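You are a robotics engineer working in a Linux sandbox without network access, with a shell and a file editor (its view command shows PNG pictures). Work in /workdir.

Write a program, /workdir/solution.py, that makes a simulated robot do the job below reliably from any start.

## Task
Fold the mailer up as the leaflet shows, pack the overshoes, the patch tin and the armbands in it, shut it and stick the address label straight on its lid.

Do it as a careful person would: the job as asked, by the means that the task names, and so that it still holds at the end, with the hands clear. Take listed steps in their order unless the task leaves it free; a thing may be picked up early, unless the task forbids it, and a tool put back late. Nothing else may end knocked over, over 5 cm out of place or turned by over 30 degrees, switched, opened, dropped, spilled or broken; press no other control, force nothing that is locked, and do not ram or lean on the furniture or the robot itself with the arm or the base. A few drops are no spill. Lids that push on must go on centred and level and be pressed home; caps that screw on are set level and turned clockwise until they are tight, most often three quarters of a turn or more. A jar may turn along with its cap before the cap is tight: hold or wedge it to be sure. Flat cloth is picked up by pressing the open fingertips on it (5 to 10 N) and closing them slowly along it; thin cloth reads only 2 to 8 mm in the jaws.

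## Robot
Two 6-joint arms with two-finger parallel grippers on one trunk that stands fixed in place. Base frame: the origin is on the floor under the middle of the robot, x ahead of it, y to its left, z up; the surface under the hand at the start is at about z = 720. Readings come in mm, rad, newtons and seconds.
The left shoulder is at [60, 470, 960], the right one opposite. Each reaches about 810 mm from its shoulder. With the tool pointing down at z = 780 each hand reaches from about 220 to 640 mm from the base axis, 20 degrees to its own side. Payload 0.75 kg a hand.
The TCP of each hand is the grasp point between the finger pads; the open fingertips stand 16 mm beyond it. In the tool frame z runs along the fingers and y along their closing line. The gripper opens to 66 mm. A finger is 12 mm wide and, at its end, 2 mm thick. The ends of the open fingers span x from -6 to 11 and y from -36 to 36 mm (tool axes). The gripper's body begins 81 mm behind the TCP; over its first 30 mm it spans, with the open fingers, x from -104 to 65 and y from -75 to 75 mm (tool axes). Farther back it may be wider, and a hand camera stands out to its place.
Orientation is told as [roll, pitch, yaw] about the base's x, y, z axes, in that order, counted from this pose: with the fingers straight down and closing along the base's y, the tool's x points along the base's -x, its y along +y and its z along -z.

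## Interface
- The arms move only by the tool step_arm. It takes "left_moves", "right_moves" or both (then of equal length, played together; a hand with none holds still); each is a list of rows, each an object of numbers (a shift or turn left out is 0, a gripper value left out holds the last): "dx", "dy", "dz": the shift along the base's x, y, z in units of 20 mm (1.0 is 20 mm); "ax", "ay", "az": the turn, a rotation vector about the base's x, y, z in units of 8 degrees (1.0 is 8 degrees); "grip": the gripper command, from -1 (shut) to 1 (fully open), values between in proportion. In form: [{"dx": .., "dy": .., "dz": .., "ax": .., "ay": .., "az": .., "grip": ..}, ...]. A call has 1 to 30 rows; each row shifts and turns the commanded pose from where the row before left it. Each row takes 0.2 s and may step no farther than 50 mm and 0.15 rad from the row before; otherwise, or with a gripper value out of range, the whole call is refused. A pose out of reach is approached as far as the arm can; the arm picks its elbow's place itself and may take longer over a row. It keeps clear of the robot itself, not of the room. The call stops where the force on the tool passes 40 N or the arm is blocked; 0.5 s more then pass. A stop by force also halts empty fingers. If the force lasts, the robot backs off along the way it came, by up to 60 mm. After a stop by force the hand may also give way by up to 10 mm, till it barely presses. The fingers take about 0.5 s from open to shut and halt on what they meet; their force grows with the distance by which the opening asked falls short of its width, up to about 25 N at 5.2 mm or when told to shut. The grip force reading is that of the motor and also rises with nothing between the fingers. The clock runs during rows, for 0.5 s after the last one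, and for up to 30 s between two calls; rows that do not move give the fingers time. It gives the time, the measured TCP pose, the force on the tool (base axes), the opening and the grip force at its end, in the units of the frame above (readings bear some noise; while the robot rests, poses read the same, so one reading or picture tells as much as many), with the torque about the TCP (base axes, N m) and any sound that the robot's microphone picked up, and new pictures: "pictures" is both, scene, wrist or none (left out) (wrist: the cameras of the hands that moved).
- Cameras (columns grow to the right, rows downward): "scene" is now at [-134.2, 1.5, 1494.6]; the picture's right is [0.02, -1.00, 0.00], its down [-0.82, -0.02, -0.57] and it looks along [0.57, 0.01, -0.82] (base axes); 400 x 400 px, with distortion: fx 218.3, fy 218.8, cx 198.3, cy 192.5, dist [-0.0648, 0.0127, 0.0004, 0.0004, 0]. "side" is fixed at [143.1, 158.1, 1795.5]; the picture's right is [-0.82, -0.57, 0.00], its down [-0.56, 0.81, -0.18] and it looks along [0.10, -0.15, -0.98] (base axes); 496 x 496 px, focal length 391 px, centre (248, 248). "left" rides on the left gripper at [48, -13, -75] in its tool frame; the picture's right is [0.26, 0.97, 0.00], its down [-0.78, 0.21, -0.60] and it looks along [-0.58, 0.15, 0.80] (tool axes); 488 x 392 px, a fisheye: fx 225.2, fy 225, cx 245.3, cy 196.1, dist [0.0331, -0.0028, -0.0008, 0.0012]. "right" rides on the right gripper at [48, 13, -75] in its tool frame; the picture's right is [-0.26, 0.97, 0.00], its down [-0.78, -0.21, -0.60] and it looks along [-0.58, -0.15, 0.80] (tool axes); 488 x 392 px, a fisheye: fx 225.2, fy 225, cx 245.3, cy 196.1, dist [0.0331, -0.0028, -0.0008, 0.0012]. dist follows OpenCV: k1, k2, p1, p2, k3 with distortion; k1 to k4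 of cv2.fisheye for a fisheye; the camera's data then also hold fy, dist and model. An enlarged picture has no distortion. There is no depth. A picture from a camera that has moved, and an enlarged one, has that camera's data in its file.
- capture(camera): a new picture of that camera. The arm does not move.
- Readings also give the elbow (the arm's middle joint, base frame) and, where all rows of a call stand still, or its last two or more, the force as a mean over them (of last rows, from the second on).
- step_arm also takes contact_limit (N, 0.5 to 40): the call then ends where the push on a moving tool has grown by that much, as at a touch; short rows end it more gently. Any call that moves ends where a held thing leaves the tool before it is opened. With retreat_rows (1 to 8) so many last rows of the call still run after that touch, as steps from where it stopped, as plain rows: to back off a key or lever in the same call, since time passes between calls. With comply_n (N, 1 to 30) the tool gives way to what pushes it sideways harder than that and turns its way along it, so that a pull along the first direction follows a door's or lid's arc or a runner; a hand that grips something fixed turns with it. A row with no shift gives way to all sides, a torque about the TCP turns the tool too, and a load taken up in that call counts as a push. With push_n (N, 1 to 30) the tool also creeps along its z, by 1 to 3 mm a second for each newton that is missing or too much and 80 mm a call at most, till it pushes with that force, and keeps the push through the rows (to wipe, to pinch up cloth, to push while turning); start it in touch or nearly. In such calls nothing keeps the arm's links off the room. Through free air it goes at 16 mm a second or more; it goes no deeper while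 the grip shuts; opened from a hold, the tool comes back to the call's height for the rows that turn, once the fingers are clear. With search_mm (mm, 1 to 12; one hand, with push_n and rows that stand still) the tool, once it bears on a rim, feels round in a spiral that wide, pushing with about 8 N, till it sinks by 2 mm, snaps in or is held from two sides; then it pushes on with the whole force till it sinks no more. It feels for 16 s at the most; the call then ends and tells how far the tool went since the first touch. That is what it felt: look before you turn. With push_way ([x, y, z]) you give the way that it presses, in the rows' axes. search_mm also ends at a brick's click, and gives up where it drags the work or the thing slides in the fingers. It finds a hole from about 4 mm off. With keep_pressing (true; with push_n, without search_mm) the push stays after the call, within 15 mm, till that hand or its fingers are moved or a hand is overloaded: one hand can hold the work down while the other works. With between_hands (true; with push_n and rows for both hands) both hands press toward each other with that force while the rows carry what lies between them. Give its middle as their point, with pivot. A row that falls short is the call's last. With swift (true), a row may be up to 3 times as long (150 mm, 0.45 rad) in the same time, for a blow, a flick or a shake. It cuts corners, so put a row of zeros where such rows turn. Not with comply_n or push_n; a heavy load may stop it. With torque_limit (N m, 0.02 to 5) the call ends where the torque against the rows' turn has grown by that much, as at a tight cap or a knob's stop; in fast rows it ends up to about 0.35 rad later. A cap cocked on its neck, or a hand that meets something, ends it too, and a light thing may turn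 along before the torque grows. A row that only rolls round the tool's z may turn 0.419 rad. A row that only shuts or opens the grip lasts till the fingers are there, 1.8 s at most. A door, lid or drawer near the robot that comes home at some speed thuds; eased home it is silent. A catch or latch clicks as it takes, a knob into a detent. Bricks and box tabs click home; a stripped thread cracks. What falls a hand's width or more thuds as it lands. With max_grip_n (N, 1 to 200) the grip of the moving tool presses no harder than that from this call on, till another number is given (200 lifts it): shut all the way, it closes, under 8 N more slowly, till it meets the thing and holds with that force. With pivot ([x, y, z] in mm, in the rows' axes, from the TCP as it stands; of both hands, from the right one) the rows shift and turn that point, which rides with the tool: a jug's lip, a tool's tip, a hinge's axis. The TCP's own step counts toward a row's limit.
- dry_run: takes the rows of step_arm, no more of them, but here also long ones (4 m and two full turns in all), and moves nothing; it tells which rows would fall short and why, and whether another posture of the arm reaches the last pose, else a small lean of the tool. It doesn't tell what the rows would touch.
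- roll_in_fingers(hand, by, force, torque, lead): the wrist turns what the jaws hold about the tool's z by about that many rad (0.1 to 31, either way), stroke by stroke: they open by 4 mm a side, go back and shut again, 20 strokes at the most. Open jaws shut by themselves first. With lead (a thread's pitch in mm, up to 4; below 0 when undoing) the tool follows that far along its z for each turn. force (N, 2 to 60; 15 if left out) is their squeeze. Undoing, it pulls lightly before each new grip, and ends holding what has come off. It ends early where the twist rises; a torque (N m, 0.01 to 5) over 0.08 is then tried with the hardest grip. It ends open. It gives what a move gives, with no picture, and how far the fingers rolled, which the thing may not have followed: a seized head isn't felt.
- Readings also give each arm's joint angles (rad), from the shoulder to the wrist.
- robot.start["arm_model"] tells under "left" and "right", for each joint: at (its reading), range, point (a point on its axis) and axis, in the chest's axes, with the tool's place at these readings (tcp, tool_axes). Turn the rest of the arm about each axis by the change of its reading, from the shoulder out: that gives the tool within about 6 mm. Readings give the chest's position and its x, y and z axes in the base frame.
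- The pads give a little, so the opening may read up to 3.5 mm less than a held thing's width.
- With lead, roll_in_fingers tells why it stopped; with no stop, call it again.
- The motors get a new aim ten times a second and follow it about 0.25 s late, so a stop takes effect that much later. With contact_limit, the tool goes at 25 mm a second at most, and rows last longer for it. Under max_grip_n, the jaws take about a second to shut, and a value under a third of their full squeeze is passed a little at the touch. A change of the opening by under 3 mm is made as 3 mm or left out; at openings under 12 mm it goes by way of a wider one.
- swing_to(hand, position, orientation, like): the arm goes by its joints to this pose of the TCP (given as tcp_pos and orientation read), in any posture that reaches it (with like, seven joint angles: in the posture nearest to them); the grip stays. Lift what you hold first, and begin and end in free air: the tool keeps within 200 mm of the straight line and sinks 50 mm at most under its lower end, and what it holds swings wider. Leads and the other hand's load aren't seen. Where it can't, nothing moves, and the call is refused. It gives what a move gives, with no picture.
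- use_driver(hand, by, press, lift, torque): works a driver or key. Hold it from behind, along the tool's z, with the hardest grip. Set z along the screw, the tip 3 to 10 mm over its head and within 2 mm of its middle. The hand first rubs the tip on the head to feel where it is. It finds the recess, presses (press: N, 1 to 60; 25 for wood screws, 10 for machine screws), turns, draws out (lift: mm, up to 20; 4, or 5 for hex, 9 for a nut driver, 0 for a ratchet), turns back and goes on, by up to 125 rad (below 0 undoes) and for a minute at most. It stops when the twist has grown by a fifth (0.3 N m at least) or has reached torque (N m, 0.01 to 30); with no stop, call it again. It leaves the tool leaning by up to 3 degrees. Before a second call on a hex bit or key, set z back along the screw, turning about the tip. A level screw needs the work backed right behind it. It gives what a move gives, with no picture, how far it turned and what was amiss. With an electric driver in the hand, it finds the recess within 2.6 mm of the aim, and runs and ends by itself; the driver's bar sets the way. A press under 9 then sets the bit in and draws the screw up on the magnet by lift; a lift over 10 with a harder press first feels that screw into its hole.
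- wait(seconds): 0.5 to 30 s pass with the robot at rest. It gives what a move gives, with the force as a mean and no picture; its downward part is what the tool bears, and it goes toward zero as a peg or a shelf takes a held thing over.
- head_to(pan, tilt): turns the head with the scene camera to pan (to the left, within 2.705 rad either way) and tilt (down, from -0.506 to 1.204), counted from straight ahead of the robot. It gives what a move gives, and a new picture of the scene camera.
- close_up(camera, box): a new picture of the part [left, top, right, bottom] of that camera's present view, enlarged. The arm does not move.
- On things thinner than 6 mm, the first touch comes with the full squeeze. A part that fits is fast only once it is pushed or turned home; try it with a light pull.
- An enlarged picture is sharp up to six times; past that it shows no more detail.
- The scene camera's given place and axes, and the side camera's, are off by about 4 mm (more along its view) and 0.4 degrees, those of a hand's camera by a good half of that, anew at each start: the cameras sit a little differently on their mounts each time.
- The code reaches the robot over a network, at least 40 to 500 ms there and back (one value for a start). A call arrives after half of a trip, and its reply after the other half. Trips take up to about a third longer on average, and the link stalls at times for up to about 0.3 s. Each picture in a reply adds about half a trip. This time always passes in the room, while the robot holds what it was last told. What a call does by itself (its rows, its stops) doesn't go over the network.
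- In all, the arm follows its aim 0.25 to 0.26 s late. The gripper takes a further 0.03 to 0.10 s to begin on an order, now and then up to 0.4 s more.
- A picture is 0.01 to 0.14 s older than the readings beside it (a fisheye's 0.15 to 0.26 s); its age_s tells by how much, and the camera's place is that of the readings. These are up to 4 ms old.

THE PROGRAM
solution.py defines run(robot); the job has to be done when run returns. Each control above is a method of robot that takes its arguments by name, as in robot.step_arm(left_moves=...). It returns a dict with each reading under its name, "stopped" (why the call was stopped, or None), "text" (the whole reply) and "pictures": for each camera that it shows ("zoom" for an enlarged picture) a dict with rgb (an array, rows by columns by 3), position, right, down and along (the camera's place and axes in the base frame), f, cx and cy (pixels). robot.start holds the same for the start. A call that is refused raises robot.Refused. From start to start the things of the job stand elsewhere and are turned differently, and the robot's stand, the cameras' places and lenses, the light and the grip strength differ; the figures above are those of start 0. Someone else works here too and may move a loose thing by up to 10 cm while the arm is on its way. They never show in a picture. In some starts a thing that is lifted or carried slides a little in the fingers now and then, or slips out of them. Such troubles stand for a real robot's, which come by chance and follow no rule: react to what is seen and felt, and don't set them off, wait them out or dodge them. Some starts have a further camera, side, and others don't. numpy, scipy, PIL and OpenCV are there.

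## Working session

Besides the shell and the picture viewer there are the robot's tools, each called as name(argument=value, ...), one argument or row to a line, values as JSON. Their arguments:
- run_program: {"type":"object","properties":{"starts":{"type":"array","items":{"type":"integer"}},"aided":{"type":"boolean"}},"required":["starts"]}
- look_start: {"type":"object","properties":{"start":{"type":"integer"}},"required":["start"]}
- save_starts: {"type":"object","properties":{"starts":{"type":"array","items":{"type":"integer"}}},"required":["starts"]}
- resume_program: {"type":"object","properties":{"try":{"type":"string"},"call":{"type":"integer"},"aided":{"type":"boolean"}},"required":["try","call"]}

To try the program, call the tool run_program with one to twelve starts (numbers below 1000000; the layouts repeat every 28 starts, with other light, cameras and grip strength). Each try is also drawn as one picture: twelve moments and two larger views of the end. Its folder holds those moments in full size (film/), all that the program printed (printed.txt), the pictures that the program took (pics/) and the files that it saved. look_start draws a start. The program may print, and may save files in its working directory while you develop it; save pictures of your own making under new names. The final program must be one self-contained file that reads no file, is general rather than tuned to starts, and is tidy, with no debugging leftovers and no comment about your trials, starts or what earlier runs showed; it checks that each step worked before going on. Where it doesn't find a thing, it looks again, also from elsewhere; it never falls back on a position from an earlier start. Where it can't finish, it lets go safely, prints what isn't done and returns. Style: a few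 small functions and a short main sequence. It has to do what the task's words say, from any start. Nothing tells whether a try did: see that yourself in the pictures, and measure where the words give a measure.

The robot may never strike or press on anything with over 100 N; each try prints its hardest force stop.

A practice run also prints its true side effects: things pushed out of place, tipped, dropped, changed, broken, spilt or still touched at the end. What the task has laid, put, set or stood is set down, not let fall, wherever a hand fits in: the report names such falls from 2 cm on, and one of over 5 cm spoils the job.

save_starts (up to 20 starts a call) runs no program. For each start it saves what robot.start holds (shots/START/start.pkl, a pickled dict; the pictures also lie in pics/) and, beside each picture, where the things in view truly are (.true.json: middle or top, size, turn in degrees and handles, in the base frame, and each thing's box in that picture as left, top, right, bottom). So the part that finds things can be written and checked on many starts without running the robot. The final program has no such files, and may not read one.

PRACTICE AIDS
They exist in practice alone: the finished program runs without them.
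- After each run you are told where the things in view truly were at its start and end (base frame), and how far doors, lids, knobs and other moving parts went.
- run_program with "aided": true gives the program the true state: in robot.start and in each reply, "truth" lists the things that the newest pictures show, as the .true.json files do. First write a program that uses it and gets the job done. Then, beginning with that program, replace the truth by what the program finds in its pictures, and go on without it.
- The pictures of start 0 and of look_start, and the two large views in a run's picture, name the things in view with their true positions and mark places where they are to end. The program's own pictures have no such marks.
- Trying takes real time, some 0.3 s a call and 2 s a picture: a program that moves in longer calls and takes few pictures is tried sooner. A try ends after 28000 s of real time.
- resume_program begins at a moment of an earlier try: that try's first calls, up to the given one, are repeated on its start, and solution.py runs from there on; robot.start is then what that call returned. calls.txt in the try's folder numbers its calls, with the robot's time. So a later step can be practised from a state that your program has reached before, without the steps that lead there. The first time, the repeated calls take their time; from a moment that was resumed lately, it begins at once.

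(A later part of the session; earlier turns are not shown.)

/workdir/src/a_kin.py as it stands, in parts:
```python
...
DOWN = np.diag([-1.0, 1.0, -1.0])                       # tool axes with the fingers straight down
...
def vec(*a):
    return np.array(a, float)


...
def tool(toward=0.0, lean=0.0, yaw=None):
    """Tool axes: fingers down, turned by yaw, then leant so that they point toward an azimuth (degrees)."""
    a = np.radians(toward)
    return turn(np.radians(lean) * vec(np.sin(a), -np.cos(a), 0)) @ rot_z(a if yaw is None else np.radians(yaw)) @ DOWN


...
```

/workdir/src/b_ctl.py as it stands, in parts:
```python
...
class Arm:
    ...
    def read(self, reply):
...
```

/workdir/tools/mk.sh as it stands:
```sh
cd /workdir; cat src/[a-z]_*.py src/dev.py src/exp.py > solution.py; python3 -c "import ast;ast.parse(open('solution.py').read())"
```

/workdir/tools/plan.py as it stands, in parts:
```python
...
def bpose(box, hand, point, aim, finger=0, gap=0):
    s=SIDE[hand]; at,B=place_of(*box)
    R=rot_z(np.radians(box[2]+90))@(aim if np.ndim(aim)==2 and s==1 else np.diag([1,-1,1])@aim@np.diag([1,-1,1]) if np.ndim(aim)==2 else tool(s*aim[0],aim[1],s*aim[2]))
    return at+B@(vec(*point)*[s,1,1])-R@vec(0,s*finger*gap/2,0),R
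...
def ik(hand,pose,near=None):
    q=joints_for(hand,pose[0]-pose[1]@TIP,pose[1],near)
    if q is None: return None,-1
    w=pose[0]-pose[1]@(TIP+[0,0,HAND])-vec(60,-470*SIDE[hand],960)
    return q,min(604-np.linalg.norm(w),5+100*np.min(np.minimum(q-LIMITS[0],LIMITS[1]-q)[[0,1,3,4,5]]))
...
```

```bash
cd /workdir && cat src/dev.py src/exp.py tools/fake.py tools/last.sh
```

```text
# ---------------------------------------------------------------- development harness
import pickle, time, traceback, os, copy
np.set_printoptions(precision=1, suppress=True, linewidth=200)
LOG = []; NOTE = []
def note(*a):
    NOTE.append(f"[{BASE + len(LOG)}] " + " ".join(str(x) for x in a))
BASE = 0
class Recorder:
    def __init__(s, robot):
        s._r = robot; s.start = robot.start; s.Refused = robot.Refused
    def __getattr__(s, name):
        def f(**kw):
            t = time.time(); r = getattr(s._r, name)(**kw)
            LOG.append((name, kw, r, time.time() - t))
            extra = [l for l in r['text'].split('\n') if not l.startswith(('left_', 'right_', 'time', 'chest', 'head', 'left joints', 'right joints', 'taken', 'truth')) and 'of its own' not in l]
            if extra: note('  TEXT', [e[:75] for e in extra])
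            return r
        return f
def dev_save():
    pickle.dump([(n, k, {a: b for a, b in r.items() if a != 'pictures'}, t) for n, k, r, t in LOG], open('log.pkl', 'wb')); pickle.dump(LOOKS, open('looks.pkl', 'wb')); open('notes.txt', 'w').write('\n'.join(NOTE) + '\n')
def checkpoint(rig, name):
    r = rig.robot; rig.robot = None
    pickle.dump((BASE + len(LOG), rig.__dict__ | {'arms': {h: a.__dict__ for h, a in rig.arms.items()}}), open(f'cp_{name}.pkl', 'wb')); rig.robot = r
    note('CHECKPOINT', name); print('cp', name, BASE + len(LOG))
def restore(robot, run, name):
    global BASE
    BASE, d = pickle.load(open(f'/workdir/runs/{run}/cp_{name}.pkl', 'rb'))
    rig = Rig.__new__(Rig); rig.clicks = 0; rig.__dict__.update(d); rig.robot = robot
    for h, a in d['arms'].items():
        arm = Arm.__new__(Arm); arm.bent = np.zeros(6); arm.__dict__.update(a); rig.arms[h] = arm
    return rig
def dbg(rig, point, half=130, cam='side', tag=''):
    """debug picture; also notes the truth"""
    if cam == 'side':
        pic = rig.side; u, v = project(pic, point); w = max(42, pic['f'] * half / ((point - pic['position']) @ pic['along']))
        u, v = np.clip([u, v], w, 496 - w)
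        r = rig.call('close_up', camera='side', box=[int(u - w), int(v - w), int(u + w), int(v + w)])
    else:
        scene_zoom(rig, point, half); r = LOG[-1][2]
    note(tag, truth_line(r))
    return r
def truth_line(r):
    T = r.get('truth') or []
    sh = lambda n: ''.join(w[0].upper() if w in ('left', 'right') else w[:2] for w in n.split()[1:])
    return ' '.join([f"{sh(t['name'])}={t['now']:.0f}" for t in T if 'now' in t and abs(t['now']) > 0.6] + [f"{t['name']}@{t['centre']},{t['yaw']},{t.get('tilt')}" for t in T if t['name'] == 'mailer'])
def true_state(rig, tag=None, half=150, given=None):
    """box pose (calibrated frame) and hinge angles from the truth of a side zoom"""
    r = {'truth': given} if given else dbg(rig, vec(*rig.blank[:2], 760), half, tag=tag or '')
    if given: note(tag, truth_line(r))
    T = {t['name']: t for t in r['truth']}
    piv = {'mailer': (0, 0), 'mailer front wall': (0, -54), 'mailer back wall': (0, 54), 'mailer left outer wall': (-93.3, 0), 'mailer right outer wall': (93.3, 0)}
    have = [n for n in piv if n in T]
    if 'mailer' in T:
        m = T['mailer']
        f = lambda x: np.r_[np.concatenate([(rot_z(np.radians(x[2]))[:2, :2] @ piv[n] + x[:2] - np.array(T[n].get('pivot', T[n]['centre'])[:2])) for n in have]), x[2] - m['yaw']]
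        x = least_squares(f, np.r_[m['centre'][:2], m['yaw']]).x
        if not hasattr(rig, 'true_off'): rig.true_off = rig.blank - x; note('true_off', rig.true_off)
        rig.blank = x + rig.true_off
    rig.true_things = getattr(rig, 'true_things', {}) | {t[0]: t for t in true_things(r['truth'])}
    rig.true = getattr(rig, 'true', {}) | {TRUE_NAMES[n[7:]]: t['now'] for n, t in T.items() if 'now' in t}
    return rig.true
TRUE_NAMES = {'front wall': 'front', 'back wall': 'back', 'lid': 'lid', 'tuck flap': 'flap'}
for _h in SIDE:
    for _a, _b in (('front ear',) * 2, ('back ear',) * 2, ('lid wing', 'wing'), ('outer wall', 'outer'), ('wall top', 'top'), ('inner wall', 'inner')):
        TRUE_NAMES[f'{_h} {_a}'] = f'{_h} {_b}'
PARTS = {'rail': ((-26, -75, -127), (19, 75, -95)), 'd405': ((-112, -23, -152), (-58, 23, -100)), 'mount': ((-58, -15, -166), (-24, 15, -116)),
         'fish': ((33, -24, -104), (61, 24, -80)), 'stalk': ((16, -21, -126), (56, 21, -101)), 'motor': ((-32, -37, -186), (24, 37, -127)), 'wrist': ((-38, -36, -250), (30, 36, -186))}
def _surf(lo, hi, d=12):
    g = np.stack(np.meshgrid(*[np.linspace(a, b, max(2, int((b - a) / d) + 1)) for a, b in zip(lo, hi)], indexing='ij'), -1).reshape(-1, 3)
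    return g[((g == lo) | (g == hi)).any(1)]
PART_PTS = {k: _surf(*v) for k, v in PARTS.items()}
def finger_pts(gap, s):
    out = []
    for d in list(np.arange(0, 71, 3.5)) + [82, 95]:
        e = min(d, 68)
        for x in np.linspace(-4.85 - .36 * e, 4.85 + .2 * e, 4):
            for y in (min(.1 * d, 7), 2.5 + .42 * e): out.append((x, s * (gap / 2 + y), -d))
    return np.array(out)
def box_dist(P, lo, hi):
    q = np.abs(P - (np.array(lo) + hi) / 2) - (np.array(hi) - lo) / 2
    return np.linalg.norm(np.maximum(q, 0), axis=-1) + np.minimum(q.max(-1), 0)
def poly_dist(P, poly):
    A = np.array(poly, float); B = np.roll(A, -1, 0); d = B - A
    w = P[:, None, :2] - A; t = np.clip((w * d).sum(-1) / (d * d).sum(-1), 0, 1)
    e = np.linalg.norm(w - t[..., None] * d, axis=-1).min(1)
    cross = ((A[:, 1] > P[:, None, 1]) != (B[:, 1] > P[:, None, 1])) & (P[:, None, 0] < A[:, 0] + w[..., 1] * d[:, 0] / (d[:, 1] + 1e-9))
    return np.hypot(np.where(cross.sum(1) % 2, 0, e), np.maximum(np.abs(P[:, 2]) - 1.5, 0))
def clearances(poses, gaps, qs=None, panels=None, things=(), fingers=False, only=None, far=30):
    """poses: hand -> fingertip pose. Returns sorted list of (distance, what)"""
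    out = []; W = {}
    for h, (p, R) in poses.items():
        W[h] = {k: v @ R.T + p for k, v in PART_PTS.items()}
        W[h]['finger'] = np.vstack([finger_pts(gaps[h], s) for s in (1, -1)]) @ R.T + p
        if qs and qs.get(h) is not None:
            pts = chain(h, qs[h])[2]; d = unit(pts[3] - pts[2]); a = unit(np.cross(d, [0, 0, 1])); b = np.cross(d, a)
            W[h]['fore'] = np.array([pts[2] + t * (pts[3] - pts[2]) + 36 * (i * a + j * b) for t in np.linspace(0, 1, 16) for i, j in ((1, 0), (-1, 0), (0, 1), (0, -1), (.8, .8), (-.8, .8), (.8, -.8), (-.8, -.8))])
    pc = {n: (p + R @ vec(*np.mean(PANELS[n][3], 0), 0), np.linalg.norm(np.array(PANELS[n][3]) - np.mean(PANELS[n][3], 0), axis=1).max()) for n, (p, R) in (panels or {}).items()}
    for h in (only or poses):
        for k, P in W[h].items():
            m = P.mean(0); rad = np.linalg.norm(P - m, axis=1).max() + far
            if k != 'finger': out.append((P[:, 2].min() - TABLE, f'{h} {k}-table'))
            if m[0] - rad < 182 and m[2] - rad < 835: out.append((box_dist(P, (-400, -700, 773), (182, 700, 835)).min(), f'{h} {k}-deck'))
            if m[0] + rad > 575: out.append((np.maximum((575 - P[:, 0]) * .875 + (P[:, 2] - 720) * .485, P[:, 2] - 995).min(), f'{h} {k}-leaflet'))
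            for n, c, size, yaw in things:
                if P[:, 2].min() < c[2] + size[2] / 2 + far and np.linalg.norm(m - c) < rad + np.linalg.norm(size) / 2:
                    out.append((box_dist((P - c) @ rot_z(np.radians(yaw)), -np.array(size) / 2, np.array(size) / 2).min(), f'{h} {k}-{n}'))
            if panels and (fingers or k != 'finger'):
                for n, (p, R) in panels.items():
                    if np.linalg.norm(m - pc[n][0]) < rad + pc[n][1]:
                        L = (P - p) @ R; L = L[np.abs(L[:, 2]) < far + 2]
                        if len(L): out.append((poly_dist(L, PANELS[n][3]).min(), f'{h} {k}-{n}'))
            for o, (p, R) in poses.items():
                if o != h and np.linalg.norm(m - p + 125 * R[:, 2]) < rad + 135:
                    L = (P - p) @ R
                    for k2, (lo, hi) in PARTS.items(): out.append((box_dist(L, lo, hi).min(), f'{h} {k}-{o} {k2}'))
    if len(poses) == 2 and np.linalg.norm(poses['left'][0] - poses['right'][0]) < 200:
        out.append((np.linalg.norm(W['left']['finger'][::3, None] - W['right']['finger'][None, ::3], axis=-1).min(), 'finger-finger'))
    return sorted(out)
def true_things(T):
    out = []
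    for t in T:
        if t['name'] in ('overshoes', 'patch tin', 'armbands', 'small order board', 'label feeder'): out.append((t['name'], np.array(t['centre']), t['size'], t['yaw']))
    return out
FINGERS = True
def caller():
    import sys
    f = sys._getframe(2); st = []; sw = f.f_code.co_name == 'swing'
    while f:
        if f.f_code.co_name not in ('_checked', 'move', 'swing', 'run', '<module>', 'settle', 'one', 'f') and 'sol' in f.f_code.co_filename: st.append(f'{f.f_code.co_name}:{f.f_lineno}')
        f = f.f_back
    return '<'.join(st[:2]) + (' swing' if sw else '')
_play = Rig.play
def _checked(self, full, jaws={}):
    worst = {}; who = caller(); paths = {h: [q for q, _ in P] for h, P in full.items()}
    n = len(next(iter(paths.values())))
    for k in sorted(set(list(range(0, n, 2)) + [n - 1])):
        qs = {h: paths[h][k] if h in paths else a.q for h, a in self.arms.items()}
        for d, w in clearances({h: a.pose(qs[h]) for h, a in self.arms.items()}, {h: a.opening + (jaws.get(h, a.opening) - a.opening) * k / n for h, a in self.arms.items()}, qs, panels=panel_poses(place_of(*self.blank), self.angles) if hasattr(self,'angles') and self.blank is not None else None, things=list(getattr(self, 'true_things', {}).values()), only=list(paths), far=8, fingers=who.endswith('swing'))[:3]:
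            if d < 6 and not ('finger-' in w and w.split('-')[1] in ('overshoes', 'patch tin', 'armbands', 'small order board')): worst[w] = min(worst.get(w, 99), round(d))
    for h, P in paths.items():
        m = min(abs(q[4]) for q in P)
        if m < 0.15: worst[h + ' q5'] = round(float(m), 2)
    if worst: note('  CLEAR', who, {k.replace('right','R').replace('left','L'): v for k, v in worst.items()})
    return _play(self, full, jaws)
if globals().get('CHECK', True): Rig.play = _checked
def where(rig, hand, finger=0):
    a = rig.arms[hand]; p, R = a.pose(); at, B = place_of(*rig.blank)
    return B.T @ (p + R[:, 1] * SIDE[hand] * finger * a.gap / 2 - at) * [SIDE[hand], 1, 1]
def rep(rig, tag, hand=None, finger=0, half=230):
    if hand: note(tag, where(rig, hand, finger), rig.arms[hand].force, round(rig.arms[hand].gap, 1))
    return true_state(rig, '     ' if hand else tag, half)
def full_truth(rig):
    at, B = place_of(*rig.blank); T = {}
    for u, v, z in ((-150, -60, 30), (150, -60, 30), (-130, 130, 80), (130, 130, 80)):
        pic = rig.side; x, y = project(pic, at + B @ vec(u, v, z)); x, y = np.clip([x, y], 42, 454)
        T.update({t['name']: t for t in rig.call('close_up', camera='side', box=[int(x - 42), int(y - 42), int(x + 42), int(y + 42)])['truth']})
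    return T
LOOKS = []
def look(rig, tag='look'):
    T = full_truth(rig)
    pic = scene_zoom(rig, vec(*rig.blank[:2], 780) + [20, 0, 0], 250)
    T.update({t['name']: t for t in LOG[-1][2]['truth']})
    before = (rig.blank.copy(), dict(getattr(rig, 'angles', {})))
    rig.angles = dict(true_state(rig, tag, 260, list(T.values())))
    LOOKS.append(dict(call=BASE + len(LOG), where=caller(), pics=[pic], before=before, blank=rig.blank.copy(), angles=dict(rig.angles), truth=T,
                      arms={h: (a.pose(), a.gap, a.q) for h, a in rig.arms.items()}))
def find_obstacles(rig):
    rig.obstacles = {n: (c[0], c[1], yaw, size[0], size[1]) for n, c, size, yaw in rig.true_things.values() if n in ('small order board', 'label feeder')}

_joints = Arm.joints
def _joints2(self, pose, near=None):
    q = _joints(self, pose, near); e = np.degrees(apart(self.pose(q), pose)[1])
    if e > 6: note('  CLEAR', caller(), {self.hand[0].upper() + ' leant': -round(e)})
    return q
Arm.joints = _joints2
def run(robot):
    robot=Recorder(robot); hand='left'
    try:
        rig=restore(robot,'056_start9','pinched'); look(rig)
        def at(u,z,op,F=0,lean=0): return pressing(spot(rig,hand,(u,-8,z),leaning(lean),0,op),F)
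        for L in (7,12,12):
            rig.grip(left=16); rig.work(step=3,left=at(89.5,24,16,0,L)); rig.grip(left=0); rep(rig,'shut',hand)
            rig.work(step=3,left=at(89.5,24,9,5,0)); rep(rig,0,hand)
            rig.work(step=3,left=at(89.5,24,9,5,-L)); rep(rig,-L,hand)
        rig.grip(left=16); rep(rig,'16',hand)
    except Exception: print(traceback.format_exc()[-300:])
    finally: dev_save()
"""offline check of the moves: python3 tools/fake.py 'code using rig' layouts..."""
import sys,pickle,subprocess,collections,multiprocessing
subprocess.run('sh /workdir/tools/mk.sh',shell=True,cwd='/workdir')
src=open('/workdir/solution.py').read(); exec(compile(src,'/workdir/solution.py','exec'))
sys.path.insert(0,'/workdir/tools'); from layouts import things as lay_things, rect
def _play(self,paths,jaws={}):
    for h,P in paths.items():
        arm=self.arms[h]; arm.q=arm.aim=P[-1][0]; p,R=arm.pose()
        if p[2]<TABLE+3:
            q=arm.solve(vec(p[0],p[1],TABLE+3),R,arm.q)
            if q is not None: arm.q=q
        self.rows+=len(P)/len(paths)
    for h,mm in jaws.items(): self.arms[h].opening=self.arms[h].gap=mm
Arm.learn=lambda s:None
def _call(s,name,**k):
    for a in s.arms.values(): a.gap=a.opening
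    s.rows+=k.get('seconds',0)*5+4
Rig.call=_call
def look(rig,*a,**k): pass
def rep(*a,**k): return collections.defaultdict(float)
def checkpoint(*a): pass
def one(arg):
    code,s=arg; NOTE.clear()
    class R: start=pickle.load(open(f'/workdir/shots/{s}/start.pkl','rb'))
    rig=Rig(R); T,o=lay_things(s); rig.true_things=o; rig.angles={}; rig.rows=0; rig.T=T
    rig.blank=vec(*T['mailer']['centre'][:2],T['mailer']['yaw'])
    for h,a in rig.arms.items(): a.q=a.aim=a.joints(REST[h]); a.goal=REST[h]
    try: exec(code,globals(),{'rig':rig,'s':s})
    except Trouble as e: note('  CLEAR',caller_of(e),{'TROUBLE '+str(e)[:30]:-99})
    return s,list(NOTE),rig.rows/5
def caller_of(e): return '>'.join(f'{f.name}:{f.lineno}' for f in [f for f in traceback.extract_tb(e.__traceback__) if f.name not in('move','swing','joints','<dictcomp>','<module>','one')][-2:])
if __name__=='__main__':
    L=[int(x) for x in sys.argv[2:]] or [0,3,9,12,20,27]
    with multiprocessing.Pool() as P: res=P.map(one,[(sys.argv[1],s) for s in L])
    W=collections.defaultdict(lambda:collections.defaultdict(list))
    for s,notes,t in res:
        for n in notes:
            if 'CLEAR' in n:
                head,d=n.split('CLEAR ')[1].split(' {',1)
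                for k,v in eval('{'+d).items(): W[head][k].append((v,s))
    for head,d in W.items(): print(head,'; '.join(f"{k} {min(v)[0]}@{min(v)[1]}x{len({s for _,s in v})}" for k,v in d.items()))
    print('time',round(max(t for _,_,t in res)))
cd /workdir; d=runs/$(ls runs|tail -1); echo $d; python3 - "$d" "${1:-zzzz}" <<'PY'
import sys,re
prev={}; out=[]
for l in open(sys.argv[1]+'/notes.txt'):
    l=l.rstrip()
    if re.search(sys.argv[2],l): continue
    cont=bool(re.match(r'\[\d+\]       ',l))
    if 'mailer@' in l or re.search(r' \w+=-?\d+',l) and 'TEXT' not in l:
        cur={k:int(v) for k,v in re.findall(r'(\w+)=(-?\d+)',l)}
        m=re.search(r'mailer@\[(-?\d+).0, (-?\d+).0, (\d+).0\],(-?\d+).0,(\S+)',l); head=re.sub(r' \w+=-?\d+| ?mailer@.*','',l)
        full='look' in head and False
        ch=[f'{k}={v}' for k,v in sorted(cur.items()) if abs(v-prev.get(k,0))>1]+[f'{k}~' for k in prev if k!='pos' and k not in cur and abs(prev[k])>3 and 'look' in head]
        for k in list(prev):
            if k!='pos' and k not in cur and 'look' in head: del prev[k]
        for k,v in cur.items():
            if abs(v-prev.get(k,0))>1: prev[k]=v
        if m:
            p=tuple(int(x) for x in m.groups()[:4])
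            if 'pos' not in prev or max(abs(a-b) for a,b in zip(p,prev['pos']))>1: ch.append('@%d,%d,%d,%d'%p+(' tilt '+m.group(5) if m.group(5)!='0' else '')); prev['pos']=p
        l=(' |' if cont else head)+' '+' '.join(ch)
    l=re.sub(r'(?<=\d)\.\d?(?=[ \]])','',l) if 'calib' not in l and False else l
    l=re.sub(r'\[ +','[',re.sub(r' +',' ',l))[:200]
    if cont and out: out[-1]+=l
    else: out.append(l)
print('\n'.join(out))
PY
```

```bash
cd /workdir && cat src/c_vis.py; cat tools/plan.py
```

```text
# ---------------------------------------------------------------- cameras and edges

AXES = ("right", "down", "along")


def project(pic, points):
    """Pixel positions of points."""
    d = np.asarray(points, float) - pic["position"]
    x, y, z = (d @ pic[k] for k in AXES)
    k = pic.get("dist")
    if pic.get("model") == "fisheye":
        r = np.hypot(x, y) + 1e-9
        t = np.arctan2(r, z)
        s = t * (1 + t**2 * (k[0] + t**2 * (k[1] + t**2 * (k[2] + t**2 * k[3])))) / r
    else:
        z = np.maximum(z, 1e-3)
        r2 = np.minimum((x * x + y * y) / (z * z), 3.0)
        s = (1.0 if k is None else 1 + r2 * (k[0] + r2 * k[1])) / z
    return np.stack([pic["cx"] + pic["f"] * s * x, pic["cy"] + pic.get("fy", pic["f"]) * s * y], -1)


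def nudged(pic, by):
    """The same picture with its camera shifted (mm) and turned (degrees)."""
    R = turn(np.radians(by[3:6]))
    return {**pic, "position": pic["position"] + by[:3], **{k: R @ pic[k] for k in AXES}}


def carried(pic, pose):
    """A picture whose camera is given in the frame 'pose', with the camera in the outer frame."""
    return {**pic, "position": pose[0] + pose[1] @ pic["position"], **{k: pose[1] @ pic[k] for k in AXES}}


def inverse(pose):
    return -pose[1].T @ pose[0], pose[1].T


def sample(image, at):
    """Image values at pixel positions; NaN outside."""
    if image.ndim == 3:
        return np.stack([sample(image[..., k], at) for k in range(image.shape[2])], -1)
    return map_coordinates(image, [at[..., 1], at[..., 0]], order=1, cval=np.nan)


def smooth(pic):
    if "smooth" not in pic:
        pic["smooth"] = cv2.GaussianBlur(pic["rgb"].astype(np.float32), (0, 0), 0.7)
    return pic["smooth"]


def tealness(rgb):
    """About 0.25 on the card, near 0 on grey and black things, about -0.35 on wood."""
    return (rgb[..., 1] - rgb[..., 0]) / (rgb[..., 1] + rgb[..., 0] + 12)


def seek_edges(pic, points, along, outward, reach, score):
    """Search across model edges for the best step in the picture: its place, the direction searched, and success."""
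    at = project(pic, points)
    t = project(pic, points + along) - at
    n = unit(np.c_[t[:, 1], -t[:, 0]])
    n *= np.where(((project(pic, points + outward) - at) * n).sum(1) < 0, -1, 1)[:, None]
    s = np.arange(-reach - 3, reach + 3.1, 0.5)
    strip = sample(smooth(pic), at[:, None] + s[:, None] * n[:, None])
    s = s[6:-6]
    step = np.nan_to_num(score(strip[:, :-12], strip[:, 4:-8], strip[:, 8:-4], strip[:, 12:]))
    step *= 1 - 0.4 * np.abs(s) / reach
    best = step.max(1)
    weight = np.maximum(step - 0.6 * best[:, None], 0) * (np.abs(s - s[step.argmax(1), None]) < 2)
    return at + ((weight @ s) / (weight.sum(1) + 1e-9))[:, None] * n, n, best > 1


def card_to_wood(deep, inner, outer, far):
    return (tealness(inner) - tealness(outer)) / 0.1 * (tealness(deep) > 0.08) * (tealness(far) < -0.12)


def dark_to_light(deep, inner, outer, far):
    return np.linalg.norm(outer - inner, axis=-1) / 10 * (deep.max(-1) < 100) * (outer.max(-1) > inner.max(-1))


def fit_edges(views, guess, spread, reaches, score):
    """Fit parameters to edges. views(x) lists (picture, points, along, outward); spread is the guess's uncertainty.

    Gives the parameters, the square root of their information, and the count of edge points that agree."""
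    x = guess = np.array(guess, float)
    for reach in reaches:
        found = [seek_edges(*view, reach, score) for view in views(x)]

        def misfit(x):
            off = [((project(view[0], view[1][ok]) - at[ok]) * n[ok]).sum(1) for view, (at, n, ok) in zip(views(x), found)]
            return np.concatenate(off)

        for _ in range(3):
            off = misfit(x)
            slope = np.stack([(misfit(x + 0.01 * e) - off) / 0.01 for e in np.eye(len(x))], 1)
            weight = 1 / np.sqrt(1 + (off / max(0.5, reach / 5)) ** 2)
            A = np.vstack([slope * weight[:, None], np.diag(1 / np.asarray(spread, float))])
            x = x - np.linalg.lstsq(A, np.r_[off * weight, (x - guess) / spread], rcond=None)[0]
    return x, np.linalg.qr(slope * weight[:, None], mode="r"), int((np.abs(misfit(x)) < 1).sum())


def top_view(pic, xs, ys, z):
    """The picture as seen from above on a level plane, indexed [x, y]."""
    x, y = np.meshgrid(xs, ys, indexing="ij")
    return sample(smooth(pic), project(pic, np.stack([x, y, np.full_like(x, z)], -1)))


def scene_zoom(rig, point, half):
    """An enlarged picture of the head's camera around a point, with its calibrated pose."""
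    whole = rig.scene
    u, v = project(whole, point)
    size = whole["rgb"].shape[0]
    w = np.clip(whole["f"] * half / ((point - whole["position"]) @ whole["along"]), size / 12, size / 2)
    u, v = np.clip([u, v], w, size - w)
    box = [int(round(k)) for k in (u - w, v - w, u + w, v + w)]
    return nudged(rig.call("close_up", camera="scene", box=box)["pictures"]["zoom"], rig.scene_error)


def hand_picture(rig, hand):
    """A picture of a hand's camera, with the camera given from the fingertips in tool axes."""
    reply = rig.call("wait", seconds=0.5)
    pic = rig.call("capture", camera=hand)["pictures"][hand]
    R = Rotation.from_euler("xyz", reply[hand + "_orientation"]).as_matrix() @ DOWN
    return carried(pic, inverse((reply[hand + "_tcp_pos"] + R @ TIP, R)))


def hand_look(rig, hand):
    """A picture of a hand's camera, with its calibrated pose."""
    arm = rig.arms[hand]
    pic = nudged(hand_picture(rig, hand), arm.mount)
    return carried(pic, arm.pose())


# ---------------------------------------------------------------- the flat blank, and calibration on it

SHEET = 722.0   # height at which the flat card's edges show
HALF_CUT = [(0, -106), (5.2, -107.1), (9.1, -111.1), (11.2, -116.7), (90, -116.7), (92, -114.5), (114.7, -113),
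            (139.3, -98.6), (139.3, -61.1), (135.5, -57), (156.7, -55.4), (156.8, -51.2), (223.4, -48), (223.5, -39),
            (226.4, -36.5), (226.4, -20), (223.5, -17), (223.5, 17), (226.4, 20), (226.4, 36.5), (223.5, 39),
            (223.4, 48), (156.8, 51.2), (156.7, 55.4), (135.5, 57), (139.3, 61.1), (139.3, 98.8), (114.8, 113),
            (91.7, 114.7), (90.5, 120.6), (99.4, 124.3), (108, 130), (118.2, 139.8), (127.6, 151.5), (135.6, 164),
            (135.5, 195.5), (82.8, 214.7), (82.6, 221.6), (77.2, 222), (77.1, 256.7), (75.6, 263.9), (71.7, 270.1),
            (64, 276), (55.8, 277.8)]
CUT = np.array(HALF_CUT + [(-u, v) for u, v in HALF_CUT[:0:-1]], float)
SLOTS = [np.array([(84.1, 17.1), (84.1, 39.5), (88.8, 39.5), (88.8, 17.1)]) * [a, b] for a in (1, -1) for b in (1, -1)]


def place_of(x, y, yaw, z=TABLE):
    """Frame of the mailer: u to its right, v toward the lid, w up from the table; yaw in degrees."""
    return vec(x, y, z), rot_z(np.radians(yaw))


def rim(polygon, step=4.0, hole=False):
    """Points along a flat polygon's sides, with the sides' directions and outward normals."""
    after = np.roll(polygon, -1, 0)
    sense = np.sign((polygon[:, 0] * after[:, 1] - after[:, 0] * polygon[:, 1]).sum()) * (-1 if hole else 1)
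    rows = []
    for a, b in zip(polygon, after):
        n, t = int(np.linalg.norm(b - a) / step), unit(b - a)
        rows += [[(*(a + (k + 0.5) / n * (b - a)), 0), (*t, 0), (t[1] * sense, -t[0] * sense, 0)] for k in range(n)]
    return np.array(rows).transpose(1, 0, 2)


def put(edges, pose):
    return edges[0] @ pose[1].T + pose[0], edges[1] @ pose[1].T, edges[2] @ pose[1].T


BLANK_EDGES = np.concatenate([rim(CUT)] + [rim(slot, hole=True) for slot in SLOTS], 1)


def finger_edges(gap):
    """The three straight outlines of each finger that its camera sees, from the fingertips."""
    lines = [((4.87, 2.5, 0), (8.2, 16.8, -40), (1, 1, 0)), ((4.87, 0, 0), (-9.7, 0, 0), (0, -1, 1)),
             ((-4.84, 0, 0), (-17.9, 4.9, -50), (-1, -1, 0))]
    rows = [np.array([vec(*a) + t * vec(*d) + [0, gap / 2, 0], unit(vec(*d)), unit(vec(*n))]) * [1, s, 1]
            for s in (1, -1) for a, d, n in lines for t in np.linspace(0.15, 0.9, 7)]
    return np.array(rows).transpose(1, 0, 2)


def search_blank(pic):
    """Rough place of the flat blank in a picture, and how well it fits."""
    xs, ys = np.arange(-100.0, 900, 5), np.arange(-700.0, 700, 5)
    teal = np.nan_to_num(tealness(top_view(pic, xs, ys, SHEET)))
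    votes = ((teal > 0.08) * 1.0 - (teal < -0.12)).astype(np.float32)
    best = (-np.inf,)
    for yaw in range(-180, 180, 3):
        shape = np.zeros((129, 129), np.uint8)
        corners = CUT @ rot_z(np.radians(yaw))[:2, :2].T / 5 + 64
        cv2.fillPoly(shape, [np.round(corners[:, ::-1] * 16).astype(np.int32)], 1, shift=4)
        pattern = 2.0 * shape - cv2.dilate(shape, np.ones((7, 7), np.uint8))
        match = cv2.matchTemplate(votes, pattern.astype(np.float32), cv2.TM_CCORR) / np.abs(pattern).sum()
        i, j = np.unravel_index(match.argmax(), match.shape)
        best = max(best, (match[i, j], xs[i + 64], ys[j + 64], yaw))
    return vec(*best[1:]), best[0]


def fit_blank(pics, guess, reaches=(10, 5, 3)):
    def views(x):
        return [(pic, *put(BLANK_EDGES, place_of(*x, SHEET))) for pic in pics]
    x, _, count = fit_edges(views, guess, [20, 20, 8], reaches, card_to_wood)
    return x, count


def camera_on_blank(pics, blank, spread, reaches):
    """Pose of a camera in the blank's frame, from its pictures of the blank, and that pose's weight."""
    pics = [carried(pic, inverse(place_of(*blank, SHEET))) for pic in pics]
    x, weight, count = fit_edges(lambda x: [(nudged(pic, x), *BLANK_EDGES) for pic in pics], np.zeros(6), spread,
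                                 reaches, card_to_wood)
    return (nudged(pics[0], x), weight) if count > 70 else None


def camera_misfit(pic, blank, seen):
    pic = carried(pic, inverse(place_of(*blank, SHEET)))
    axes, seen_axes = (np.stack([p[k] for k in AXES], 1) for p in (pic, seen[0]))
    off = np.r_[pic["position"] - seen[0]["position"], np.degrees(turn_of(axes @ seen_axes.T))]
    noise = np.diag([0.3, 0.3, 0.3, 0.1, 0.1, 0.1]) ** 2 + np.linalg.inv(seen[1].T @ seen[1] + 1e-6 * np.eye(6))
    return np.linalg.solve(np.linalg.cholesky(noise), off)


def solve_errors(rig, blank, scene_pics, shots):
    """One fit of the blank's place and of the errors of both arms and all cameras. shots: (hand, q, gap, picture)."""
    scene = camera_on_blank(scene_pics, blank, [8, 8, 8, 0.8, 0.8, 0.8], (6, 3, 3))
    seen, mounts = [], {}
    for hand, arm in rig.arms.items():
        own = [(q, gap, pic) for h, q, gap, pic in shots if h == hand]
        mounts[hand] = fit_edges(lambda x: [(nudged(pic, x), *finger_edges(gap)) for _, gap, pic in own], np.zeros(6),
                                 [4, 4, 4, 0.3, 0.3, 0.3], (14, 6, 3), dark_to_light)[:2]
        for q, _, pic in own:
            fit = camera_on_blank([carried(nudged(pic, mounts[hand][0]), arm.pose(q))], blank, [15, 15, 15, 5, 5, 5],
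                                  (40, 25, 12, 6, 3, 3))
            if fit:
                seen.append((hand, q, pic, fit))
    if scene is None or any(sum(s[0] == hand for s in seen) < 4 for hand in SIDE):
        return None
    spread = np.r_[[30, 30, 10], [4, 4, 4, 0.4, 0.4, 0.4], ([1.5, 1, 1, 4, 3, 3] + [4] * 3 + [0.5] * 3 + [3] * 3 + [0.3] * 3) * 2]
    start = np.r_[blank, np.zeros(42)]

    def misfit(x):
        out = [(x - start) / spread, camera_misfit(nudged(scene_pics[0], x[3:9]), x[:3], scene)]
        for k, (hand, arm) in enumerate(rig.arms.items()):
            arm.set_errors(x[9 + 18 * k:27 + 18 * k])
            out.append(mounts[hand][1] @ (arm.mount - mounts[hand][0]) / 2)
        for hand, q, pic, fit in seen:
            arm = rig.arms[hand]
            out.append(camera_misfit(carried(nudged(pic, arm.mount), arm.pose(q)), x[:3], fit))
        return np.concatenate(out)

    x = least_squares(misfit, start, x_scale=spread, max_nfev=8).x
    x = least_squares(misfit, x, x_scale=spread, loss="soft_l1", f_scale=2, max_nfev=8).x
    left_over = np.sqrt(np.mean(misfit(x)[len(x):] ** 2))
    rig.scene_error = x[3:9]
    note("calibration", len(seen), round(left_over, 2), x[:9], "\n", x[9:27], "\n", x[27:])
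    return x[:3] if left_over < 3 else None


REST = {"left": (vec(270, 470, 960), tool()), "right": (vec(270, -470, 960), tool())}
# fingertips from the blank's middle (x, y to the hand's own side, z), and the tool's azimuth, lean and yaw
SURVEY = [((70, 170, 170), (0, 0, 0)), ((40, 130, 130), (110, 35, 60)), ((30, 90, 110), (70, 22, 110)),
          ((60, 150, 120), (120, 45, 140)), ((110, 130, 150), (10, 30, 40)), ((90, 100, 120), (60, 20, -30)),
          ((40, 170, 200), (60, 0, 70))]


def calibrate(rig):
    """Find the blank and take the arms' and cameras' errors from pictures of it."""
    rig.swing(**REST)
    rig.scene = rig.call("head_to", pan=0.0, tilt=1.0)["pictures"]["scene"]
    rig.scene_error = np.zeros(6)
    blank, match = search_blank(scene_zoom(rig, vec(380, 0, TABLE), 480))
    note("search", blank, match)
    at, R = place_of(*blank)
    blank, _ = fit_blank([scene_zoom(rig, at + R @ vec(0, 80, 0), 290)], blank)
    tiles = [scene_zoom(rig, at + R @ vec(u, v, 0), 150) for u, v in ((-120, 10), (120, 10), (0, 190))]
    shots = []
    for hand, s in SIDE.items():
        for (x, y, z), (toward, lean, yaw) in SURVEY:
            goal = vec(320 + x, 0.5 * blank[1] - s * y, TABLE + z), tool(s * toward, lean, s * yaw)
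            if rig.arms[hand].solve(*goal) is not None:
                rig.swing(**{hand: goal})
                pic = hand_picture(rig, hand)
                shots.append((hand, rig.arms[hand].q, rig.arms[hand].gap, pic))
        rig.swing(**{hand: REST[hand]})
    blank = solve_errors(rig, blank, tiles, shots)
    for arm in rig.arms.values():
        arm.goal = arm.pose()
    return blank


import sys, itertools, re
IGNORE=[]
CHECK=False
import glob
for f in sorted(glob.glob('/workdir/src/[a-d]_*.py'))+['/workdir/src/dev.py']: exec(open(f).read())
from scipy.spatial import cKDTree
def bpose(box, hand, point, aim, finger=0, gap=0):
    s=SIDE[hand]; at,B=place_of(*box)
    R=rot_z(np.radians(box[2]+90))@(aim if np.ndim(aim)==2 and s==1 else np.diag([1,-1,1])@aim@np.diag([1,-1,1]) if np.ndim(aim)==2 else tool(s*aim[0],aim[1],s*aim[2]))
    return at+B@(vec(*point)*[s,1,1])-R@vec(0,s*finger*gap/2,0),R
def slabs(box,feeder=232,goods=245):
    at,B=place_of(*box)
    return [('FEEDER',at+B@vec(feeder+150,120,37.5),[300,330,75],box[2]),('GOODS',at+B@vec(-goods-150,60,13),[300,500,26],box[2])]
def ik(hand,pose,near=None):
    q=joints_for(hand,pose[0]-pose[1]@TIP,pose[1],near)
    if q is None: return None,-1
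    w=pose[0]-pose[1]@(TIP+[0,0,HAND])-vec(60,-470*SIDE[hand],960)
    return q,min(604-np.linalg.norm(w),5+100*np.min(np.minimum(q-LIMITS[0],LIMITS[1]-q)[[0,1,3,4,5]]))
def frame(box,angles,things=None,show=3,tag='',**hands):
    poses={h:bpose(box,h,*a) for h,a in hands.items()}; gaps={h:(a[3] if len(a)>3 else 0) for h,a in hands.items()}
    iks={h:ik(h,p) for h,p in poses.items()}
    c=clearances(poses,gaps,{h:v[0] for h,v in iks.items()},panel_poses(place_of(*box),angles),slabs(box) if things is None else things)
    if show: print(tag,{h[0]:round(v[1]) for h,v in iks.items()},[(round(d),w.replace('right','R').replace('left','L')) for d,w in c[:show]])
    return min(c[0][0],min(v[1] for v in iks.values()))
def panel_cloud(box,angles,d=7):
    out=[]
    for n,(p,R) in panel_poses(place_of(*box),angles).items():
        poly=np.array(PANELS[n][3],float); g=np.stack(np.meshgrid(np.arange(poly[:,0].min(),poly[:,0].max(),d),np.arange(poly[:,1].min(),poly[:,1].max(),d),[0]),-1).reshape(-1,3)
        g=np.vstack([g[poly_dist(g,poly)==0],rim(poly,3.0)[0]]); out.append(g@R.T+p)
    return np.vstack(out)
BODY=np.vstack([_surf(*v,d=20) for v in PARTS.values()])
def search(boxes,hand,frames,aims,top=6,other=None,slab={},fingerw=True):
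    """frames: list of (angles, point, finger, gap); one aim for all"""
    pre=[]
    for box in boxes:
        for angles,point,finger,gap in frames:
            cloud=panel_cloud(box,angles)
            if other:
                p,R=bpose(box,'left' if hand=='right' else 'right',*other); cloud=np.vstack([cloud,np.vstack(list(PART_PTS.values())+[finger_pts(0,1),finger_pts(0,-1)])@R.T+p])
            F=np.vstack([finger_pts(gap,s) for s in (1,-1)]); F=F[F[:,2]<-20][::2]
            pre.append((box,cKDTree(cloud),point,finger,gap,F,slabs(box,**slab)))
    res=[]; cut=-99
    for aim in aims:
        worst=(99,'')
        for k,(box,tree,point,finger,gap,F,things) in enumerate(pre):
            p,R=bpose(box,hand,point,aim,finger,gap); m=ik(hand,(p,R))[1]
            if m<5: worst=(-99,'ik'); break
            P=BODY@R.T+p
            c=[(m,'ik'),(P[:,2].min()-TABLE,'table'),(box_dist(P,(-400,-700,773),(182,700,835)).min(),'deck')]+[(box_dist((P-c)@rot_z(np.radians(y)),-np.array(sz)/2,np.array(sz)/2).min(),n) for n,c,sz,y in things]
            if min(c)[0]>cut:
                L=(tree.data-p)@R; c.append((min(box_dist(L,lo,hi).min() for lo,hi in PARTS.values())-1.5,'panel'))
                if fingerw: c.append(((tree.query(F@R.T+p)[0].min()-3)*4+2,'finger'))
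            worst=min(worst,(min(c)[0],min(c)[1]+str(k)))
            if worst[0]<cut: break
        if worst[0]>cut:
            res.append((round(worst[0],1),aim,worst[1])); res.sort(key=lambda r:-r[0]); res=res[:top]
            if len(res)==top: cut=res[-1][0]
    return res
def aims(towards=range(-30,200,15),leans=range(0,76,10),yaws=range(-180,180,15)):
    return [(t,l,y) for l in leans for t in (towards if l else [0]) for y in yaws]
def on_panel(name,angles,u,v,w=0):
    P=panel_poses((vec(0,0,0),np.eye(3)),angles)[name]; B=rot_z(-np.pi/2); return P[0]+P[1]@vec(u,v,w),B@P[1]@B.T
def pr(tag,res): print(tag,[(float(a),b,c) for a,b,c in res])

def show(tag,boxes,angles,**hands):
    """angles are for the true left/right names"""
    out=[]
    for box in boxes:
        poses={h:bpose(box,h,*a) for h,a in hands.items()}; gaps={h:(a[3] if len(a)>3 else 0) for h,a in hands.items()}
        iks={h:ik(h,x) for h,x in poses.items()}
        c=clearances(poses,gaps,{h:v[0] for h,v in iks.items()},panel_poses(place_of(*box),angles),slabs(box))
        out.append(' '.join(f"{h[0]}{v[1]:.0f}"+('' if v[0] is None else '('+','.join(f'{x:.1f}' for x in v[0][3:])+')') for h,v in iks.items())+f" {c[0][0]:.0f} "+c[0][1].replace('right','R').replace('left','L'))
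    print(tag,' | '.join(out))
def score(boxes,hand,fr,aim,things,other=None):
    angles,point,finger,gap=fr; worst=(99,'')
    for box in boxes:
        p,R=bpose(box,hand,point,aim,finger,gap); q,m=ik(hand,(p,R))
        poses={hand:(p,R)}; gaps={hand:gap}
        if other:
            o='left' if hand=='right' else 'right'; poses[o]=bpose(box,o,*other); gaps[o]=0
        c=clearances(poses,gaps,{hand:q},panel_poses(place_of(*box),angles),things(box),only=[hand],far=20)
        c=[x for x in c if not ('finger-' in x[1] and 'finger-finger' not in x[1] and 'deck' not in x[1] and 'FEEDER' not in x[1] and 'GOODS' not in x[1])]
        worst=min(worst,c[0],(m,'ik'))
    return worst
def chain_search(boxes,hand,frames,aim,things=slabs,other=None,cap=15,pen=0.06):
    """greedy: each frame's aim is refined from the one before"""
    out=[]
    for fr in frames:
        start=np.array(aim,float); f=lambda a: min(cap,score(boxes,hand,fr,tuple(a),things,other)[0])-pen*np.linalg.norm((a-start)*[.7,1,.7])
        best=start.copy(); fb=f(best)
        for st in (12,6,3):
            for _ in range(6):
                cands=[best+st*np.array(d)*[1.3,.6,1.3] for d in itertools.product((-1,0,1),repeat=3) if 0<sum(map(abs,d))<3]
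                v=[f(c) for c in cands]; k=int(np.argmax(v))
                if v[k]<=fb+.05: break
                best,fb=cands[k],v[k]
        aim=tuple(int(round(x)) for x in best); sc=score(boxes,hand,fr,aim,things,other); print('  ',np.round(fr[1]),aim,round(sc[0],1),sc[1]); out.append(aim)
    return out
def opt_path(boxes,hand,mk,way,things=slabs,other=None,cap=14,iters=500,free=None,seed=0):
    """way: list of (params..., aim); mk(*params) -> frame. Random local search on the aims."""
    rng=np.random.default_rng(seed); P=np.array([w[:-1] for w in way],float); A=np.array([w[-1] for w in way],float); n=len(way)
    def seg(A,k):
        worst=(99,''); tot=0
        R0,R1=tool(*A[k]),tool(*A[k+1])
        for t in ((0,.33,.67,1) if k==n-2 else (0,.33,.67)):
            R=turn(t*turn_of(R1@R0.T))@R0; o=other(*(P[k]+t*(P[k+1]-P[k]))) if callable(other) else other
            sc=score(boxes,hand,mk(*(P[k]+t*(P[k+1]-P[k]))),R,things,o); worst=min(worst,sc); tot+=max(0,cap-sc[0])**2
        return tot+np.degrees(np.linalg.norm(turn_of(R1@R0.T)))**2*0.02,worst
    S=[seg(A,k) for k in range(n-1)]
    for it in range(iters):
        k=rng.integers(n); m=min(n,k+rng.integers(1,3)); B=A.copy(); B[k:m]+=np.round(rng.normal(size=3)*[9,4,12]*rng.choice([.4,1,1.6]))
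        if free and not all(free(j,B[j]) for j in range(k,m)): continue
        ks=range(max(0,k-1),min(n-1,m)); new={j:seg(B,j) for j in ks}
        if sum(v[0] for v in new.values())<sum(S[j][0] for j in ks):
            A=B
            for j in ks: S[j]=new[j]
    print(', '.join(str(tuple(w[:-1])+(tuple(int(x) for x in a),)) for w,a in zip(way,A)))
    print([(round(float(s[1][0])),s[1][1].replace('right ','').replace('left ','L')) for s in S])
def best_aim(boxes,hand,frames,cands,things=slabs,top=6,fingers=True):
    """frames: (angles, point, finger, gap, other) ; other=(point,aim,finger,gap) or None"""
    res=[]; cut=-99; o='left' if hand=='right' else 'right'
    for aim in cands:
        worst=(99,'')
        for box in boxes:
            for k,(angles,point,finger,gap,other) in enumerate(frames):
                p,R=bpose(box,hand,point,aim,finger,gap); q,m=ik(hand,(p,R))
                if m<max(3,cut): worst=(-99,'ik'); break
                poses={hand:(p,R)}; gaps={hand:gap}
                if other: poses[o]=bpose(box,o,*other); gaps[o]=other[3] if len(other)>3 else 0
                c=clearances(poses,gaps,{hand:q},panel_poses(place_of(*box),angles),things(box),far=25,only=None if other else [hand])
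                c=[x for x in c if hand in x[1].split('-')[0] or '-'+hand+' ' in x[1] and x[1].split(' ')[-1] in PARTS or x[1]=='finger-finger']
                worst=min(worst,(c[0][0],c[0][1].replace('right ','').replace('left ','L')+str(k)),(m,'ik'))
                if worst[0]<cut: break
            if worst[0]<cut or worst[0]==-99: break
        if worst[0]>cut:
            res.append((round(worst[0],1),aim,worst[1])); res.sort(key=lambda r:-r[0]); res=res[:top]
            if len(res)==top: cut=res[-1][0]
    return res
def joint_score(boxes,frames,things=slabs):
    """frames: (angles, {hand:(point,aim,finger,gap)})"""
    worst=(99,'')
    for box in boxes:
        for k,(angles,hands) in enumerate(frames):
            poses={h:bpose(box,h,*a) for h,a in hands.items()}; gaps={h:(a[3] if len(a)>3 else 0) for h,a in hands.items()}
            iks={h:ik(h,x) for h,x in poses.items()}
            c=clearances(poses,gaps,{h:v[0] for h,v in iks.items()},panel_poses(place_of(*box),angles),things(box),far=25)
            c=[x for x in c if not any(re.search(p,x[1]) for p in IGNORE)] or [(30,'far')]
            worst=min(worst,(round(float(c[0][0]),1),c[0][1].replace('right','R').replace('left','L')+str(k)),(round(float(min(v[1] for v in iks.values())),1),'ik'+str(k)))
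    return worst
def climb(f,x,steps,iters=150,seed=0,lo=None,hi=None):
    rng=np.random.default_rng(seed); x=np.array(x,float); best=f(x)
    for it in range(iters):
        y=np.round(x+rng.normal(size=len(x))*steps*(rng.random(len(x))<.5)*rng.choice([.4,1,2]))
        if lo is not None: y=np.clip(y,lo,hi)
        v=f(y)
        if v[0]>best[0]: x,best=y,v
    print([int(k) for k in x],best); return x
def tune(boxes,mk,way,steps,lo,hi,iters=400,cap=18,seed=0,things=slabs,smooth=0.01):
    """way: rows (fixed..., free...) with the last three an aim; steps/lo/hi for every column (0 = fixed). mk(row_without_aim, R) -> frames"""
    rng=np.random.default_rng(seed); A=np.array(way,float); n=len(A); steps=np.array(steps,float)
    def seg(A,k):
        R0,R1=tool(*A[k,-3:]),tool(*A[k+1,-3:]); w=turn_of(R1@R0.T); worst=(99,''); tot=0
        for t in ((0,.5,1) if k==n-2 else (0,.5)):
            sc=joint_score(boxes,mk(*(A[k,:-3]+t*(A[k+1,:-3]-A[k,:-3])),turn(t*w)@R0),things); worst=min(worst,sc); tot+=max(0,cap-sc[0])**2
        return tot+smooth*(np.degrees(np.linalg.norm(w))**2+((A[k,:-3]-A[k+1,:-3])[steps[:-3]>0]**2).sum()),worst
    S=[seg(A,k) for k in range(n-1)]
    for it in range(iters):
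        c=np.array([s[0] for s in S])+1; k=min(n-1,rng.choice(n-1,p=c/c.sum())+rng.integers(2)); a,b=max(0,k-rng.integers(2)*rng.integers(3)),min(n,k+1+rng.integers(2)*rng.integers(3))
        B=A.copy(); B[a:b]+=np.round(rng.normal(size=len(steps))*steps*rng.choice([.4,1,2])*(rng.random(len(steps))<.7)); B=np.where(steps>0,np.clip(B,lo,hi),A)
        ks=range(max(0,a-1),min(n-1,b)); new={j:seg(B,j) for j in ks}
        if sum(v[0] for v in new.values())<sum(S[j][0] for j in ks):
            A=B
            for j in ks: S[j]=new[j]
    print(', '.join(str(tuple(int(x) for x in r[:-3])+(tuple(int(x) for x in r[-3:]),)) for r in A)); print([(round(s[1][0]),s[1][1]) for s in S])
def outward(hand, point): return (point - vec(60, -470 * SIDE[hand], 0)) * [1, 1, 0]
```

```bash
cd /workdir && cat > /tmp/q1.py <<'E'
exec(open('/workdir/tools/plan.py').read())
def leaning(lean,fw=9,yaw=180): return tool(0, fw, 0) @ DOWN @ tool(90, lean, yaw)
for y in (-100,-40,30,100):
    box=vec(385,y,-90)
    print('box y',y)
    for u,v,z,lean in ((250,-25,110,38),(244,-25,40,38),(206,-25,16,38),(190,-10,28,30),(146,-5,60,22),(81,-5,79,12),(170,-5,135,12),(85,-8,14,0)):
        p=bpose(box,'left',(u,v,z),leaning(lean),1,60); q,m=ik('left',p)
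        print('  ',(u,z,lean),None if q is None else q.round(2).tolist(),round(m))
E
python3 /tmp/q1.py
```

```text
box y -100
   (250, 110, 38) [0.67, 0.26, 2.13, 1.15, 0.46, 2.77] 21
   (244, 40, 38) [0.68, 0.46, 2.13, 1.59, 0.41, 2.3] 26
   (206, 16, 38) [0.76, 0.58, 2.02, 1.68, 0.37, 2.28] 22
   (190, 28, 30) [0.82, 0.59, 1.86, 0.89, 0.32, 3.12] -14
   (146, 60, 22) [0.92, 0.63, 1.58, 0.22, 0.55, -2.42] 40
   (81, 79, 12) [1.03, 0.86, 1.03, -0.03, 0.98, -2.11] 37
   (170, 135, 12) [0.94, 0.52, 1.46, -0.0, 0.9, -2.22] 71
   (85, 14, 0) [1.07, 1.14, 0.71, -0.15, 1.22, -2.02] 9
box y -40
   (250, 110, 38) [0.51, 0.18, 2.26, 1.19, 0.54, 2.59] 39
   (244, 40, 38) [0.53, 0.4, 2.27, 1.61, 0.49, 2.13] 34
   (206, 16, 38) [0.63, 0.51, 2.18, 1.75, 0.45, 2.07] 30
   (190, 28, 30) [0.71, 0.5, 2.04, 1.14, 0.33, 2.75] 18
   (146, 60, 22) [0.83, 0.52, 1.8, 0.33, 0.46, -2.61] 31
   (81, 79, 12) [0.97, 0.68, 1.38, -0.01, 0.82, -2.18] 55
   (170, 135, 12) [0.85, 0.39, 1.7, 0.03, 0.8, -2.32] 65
   (85, 14, 0) [1.02, 0.91, 1.18, -0.16, 0.97, -2.04] 32
box y 30
   (250, 110, 38) [0.29, 0.11, 2.36, 1.15, 0.65, 2.44] 50
   (244, 40, 38) [0.31, 0.35, 2.38, 1.52, 0.58, 2.01] 43
   (206, 16, 38) [0.44, 0.46, 2.31, 1.71, 0.54, 1.92] 39
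   (190, 28, 30) [0.54, 0.43, 2.2, 1.31, 0.38, 2.42] 23
   (146, 60, 22) [0.71, 0.4, 2.01, 0.51, 0.4, -2.9] 8
   (81, 79, 12) [0.88, 0.52, 1.68, 0.02, 0.68, -2.29] 53
   (170, 135, 12) [0.73, 0.25, 1.92, 0.08, 0.72, -2.48] 50
   (85, 14, 0) [0.94, 0.74, 1.53, -0.18, 0.78, -2.08] 49
box y 100
   (250, 110, 38) [0.04, 0.08, 2.41, 1.04, 0.78, 2.31] 63
   (244, 40, 38) [0.06, 0.33, 2.42, 1.34, 0.67, 1.94] 52
   (206, 16, 38) [0.2, 0.43, 2.4, 1.56, 0.62, 1.83] 47
   (190, 28, 30) [0.34, 0.38, 2.32, 1.32, 0.46, 2.21] 31
   (146, 60, 22) [0.54, 0.31, 2.18, 0.69, 0.4, 3.05] -7
   (81, 79, 12) [0.77, 0.39, 1.91, 0.08, 0.58, -2.45] 43
   (170, 135, 12) [0.58, 0.13, 2.09, 0.14, 0.68, -2.68] 30
   (85, 14, 0) [0.85, 0.61, 1.8, -0.2, 0.63, -2.14] 48
```

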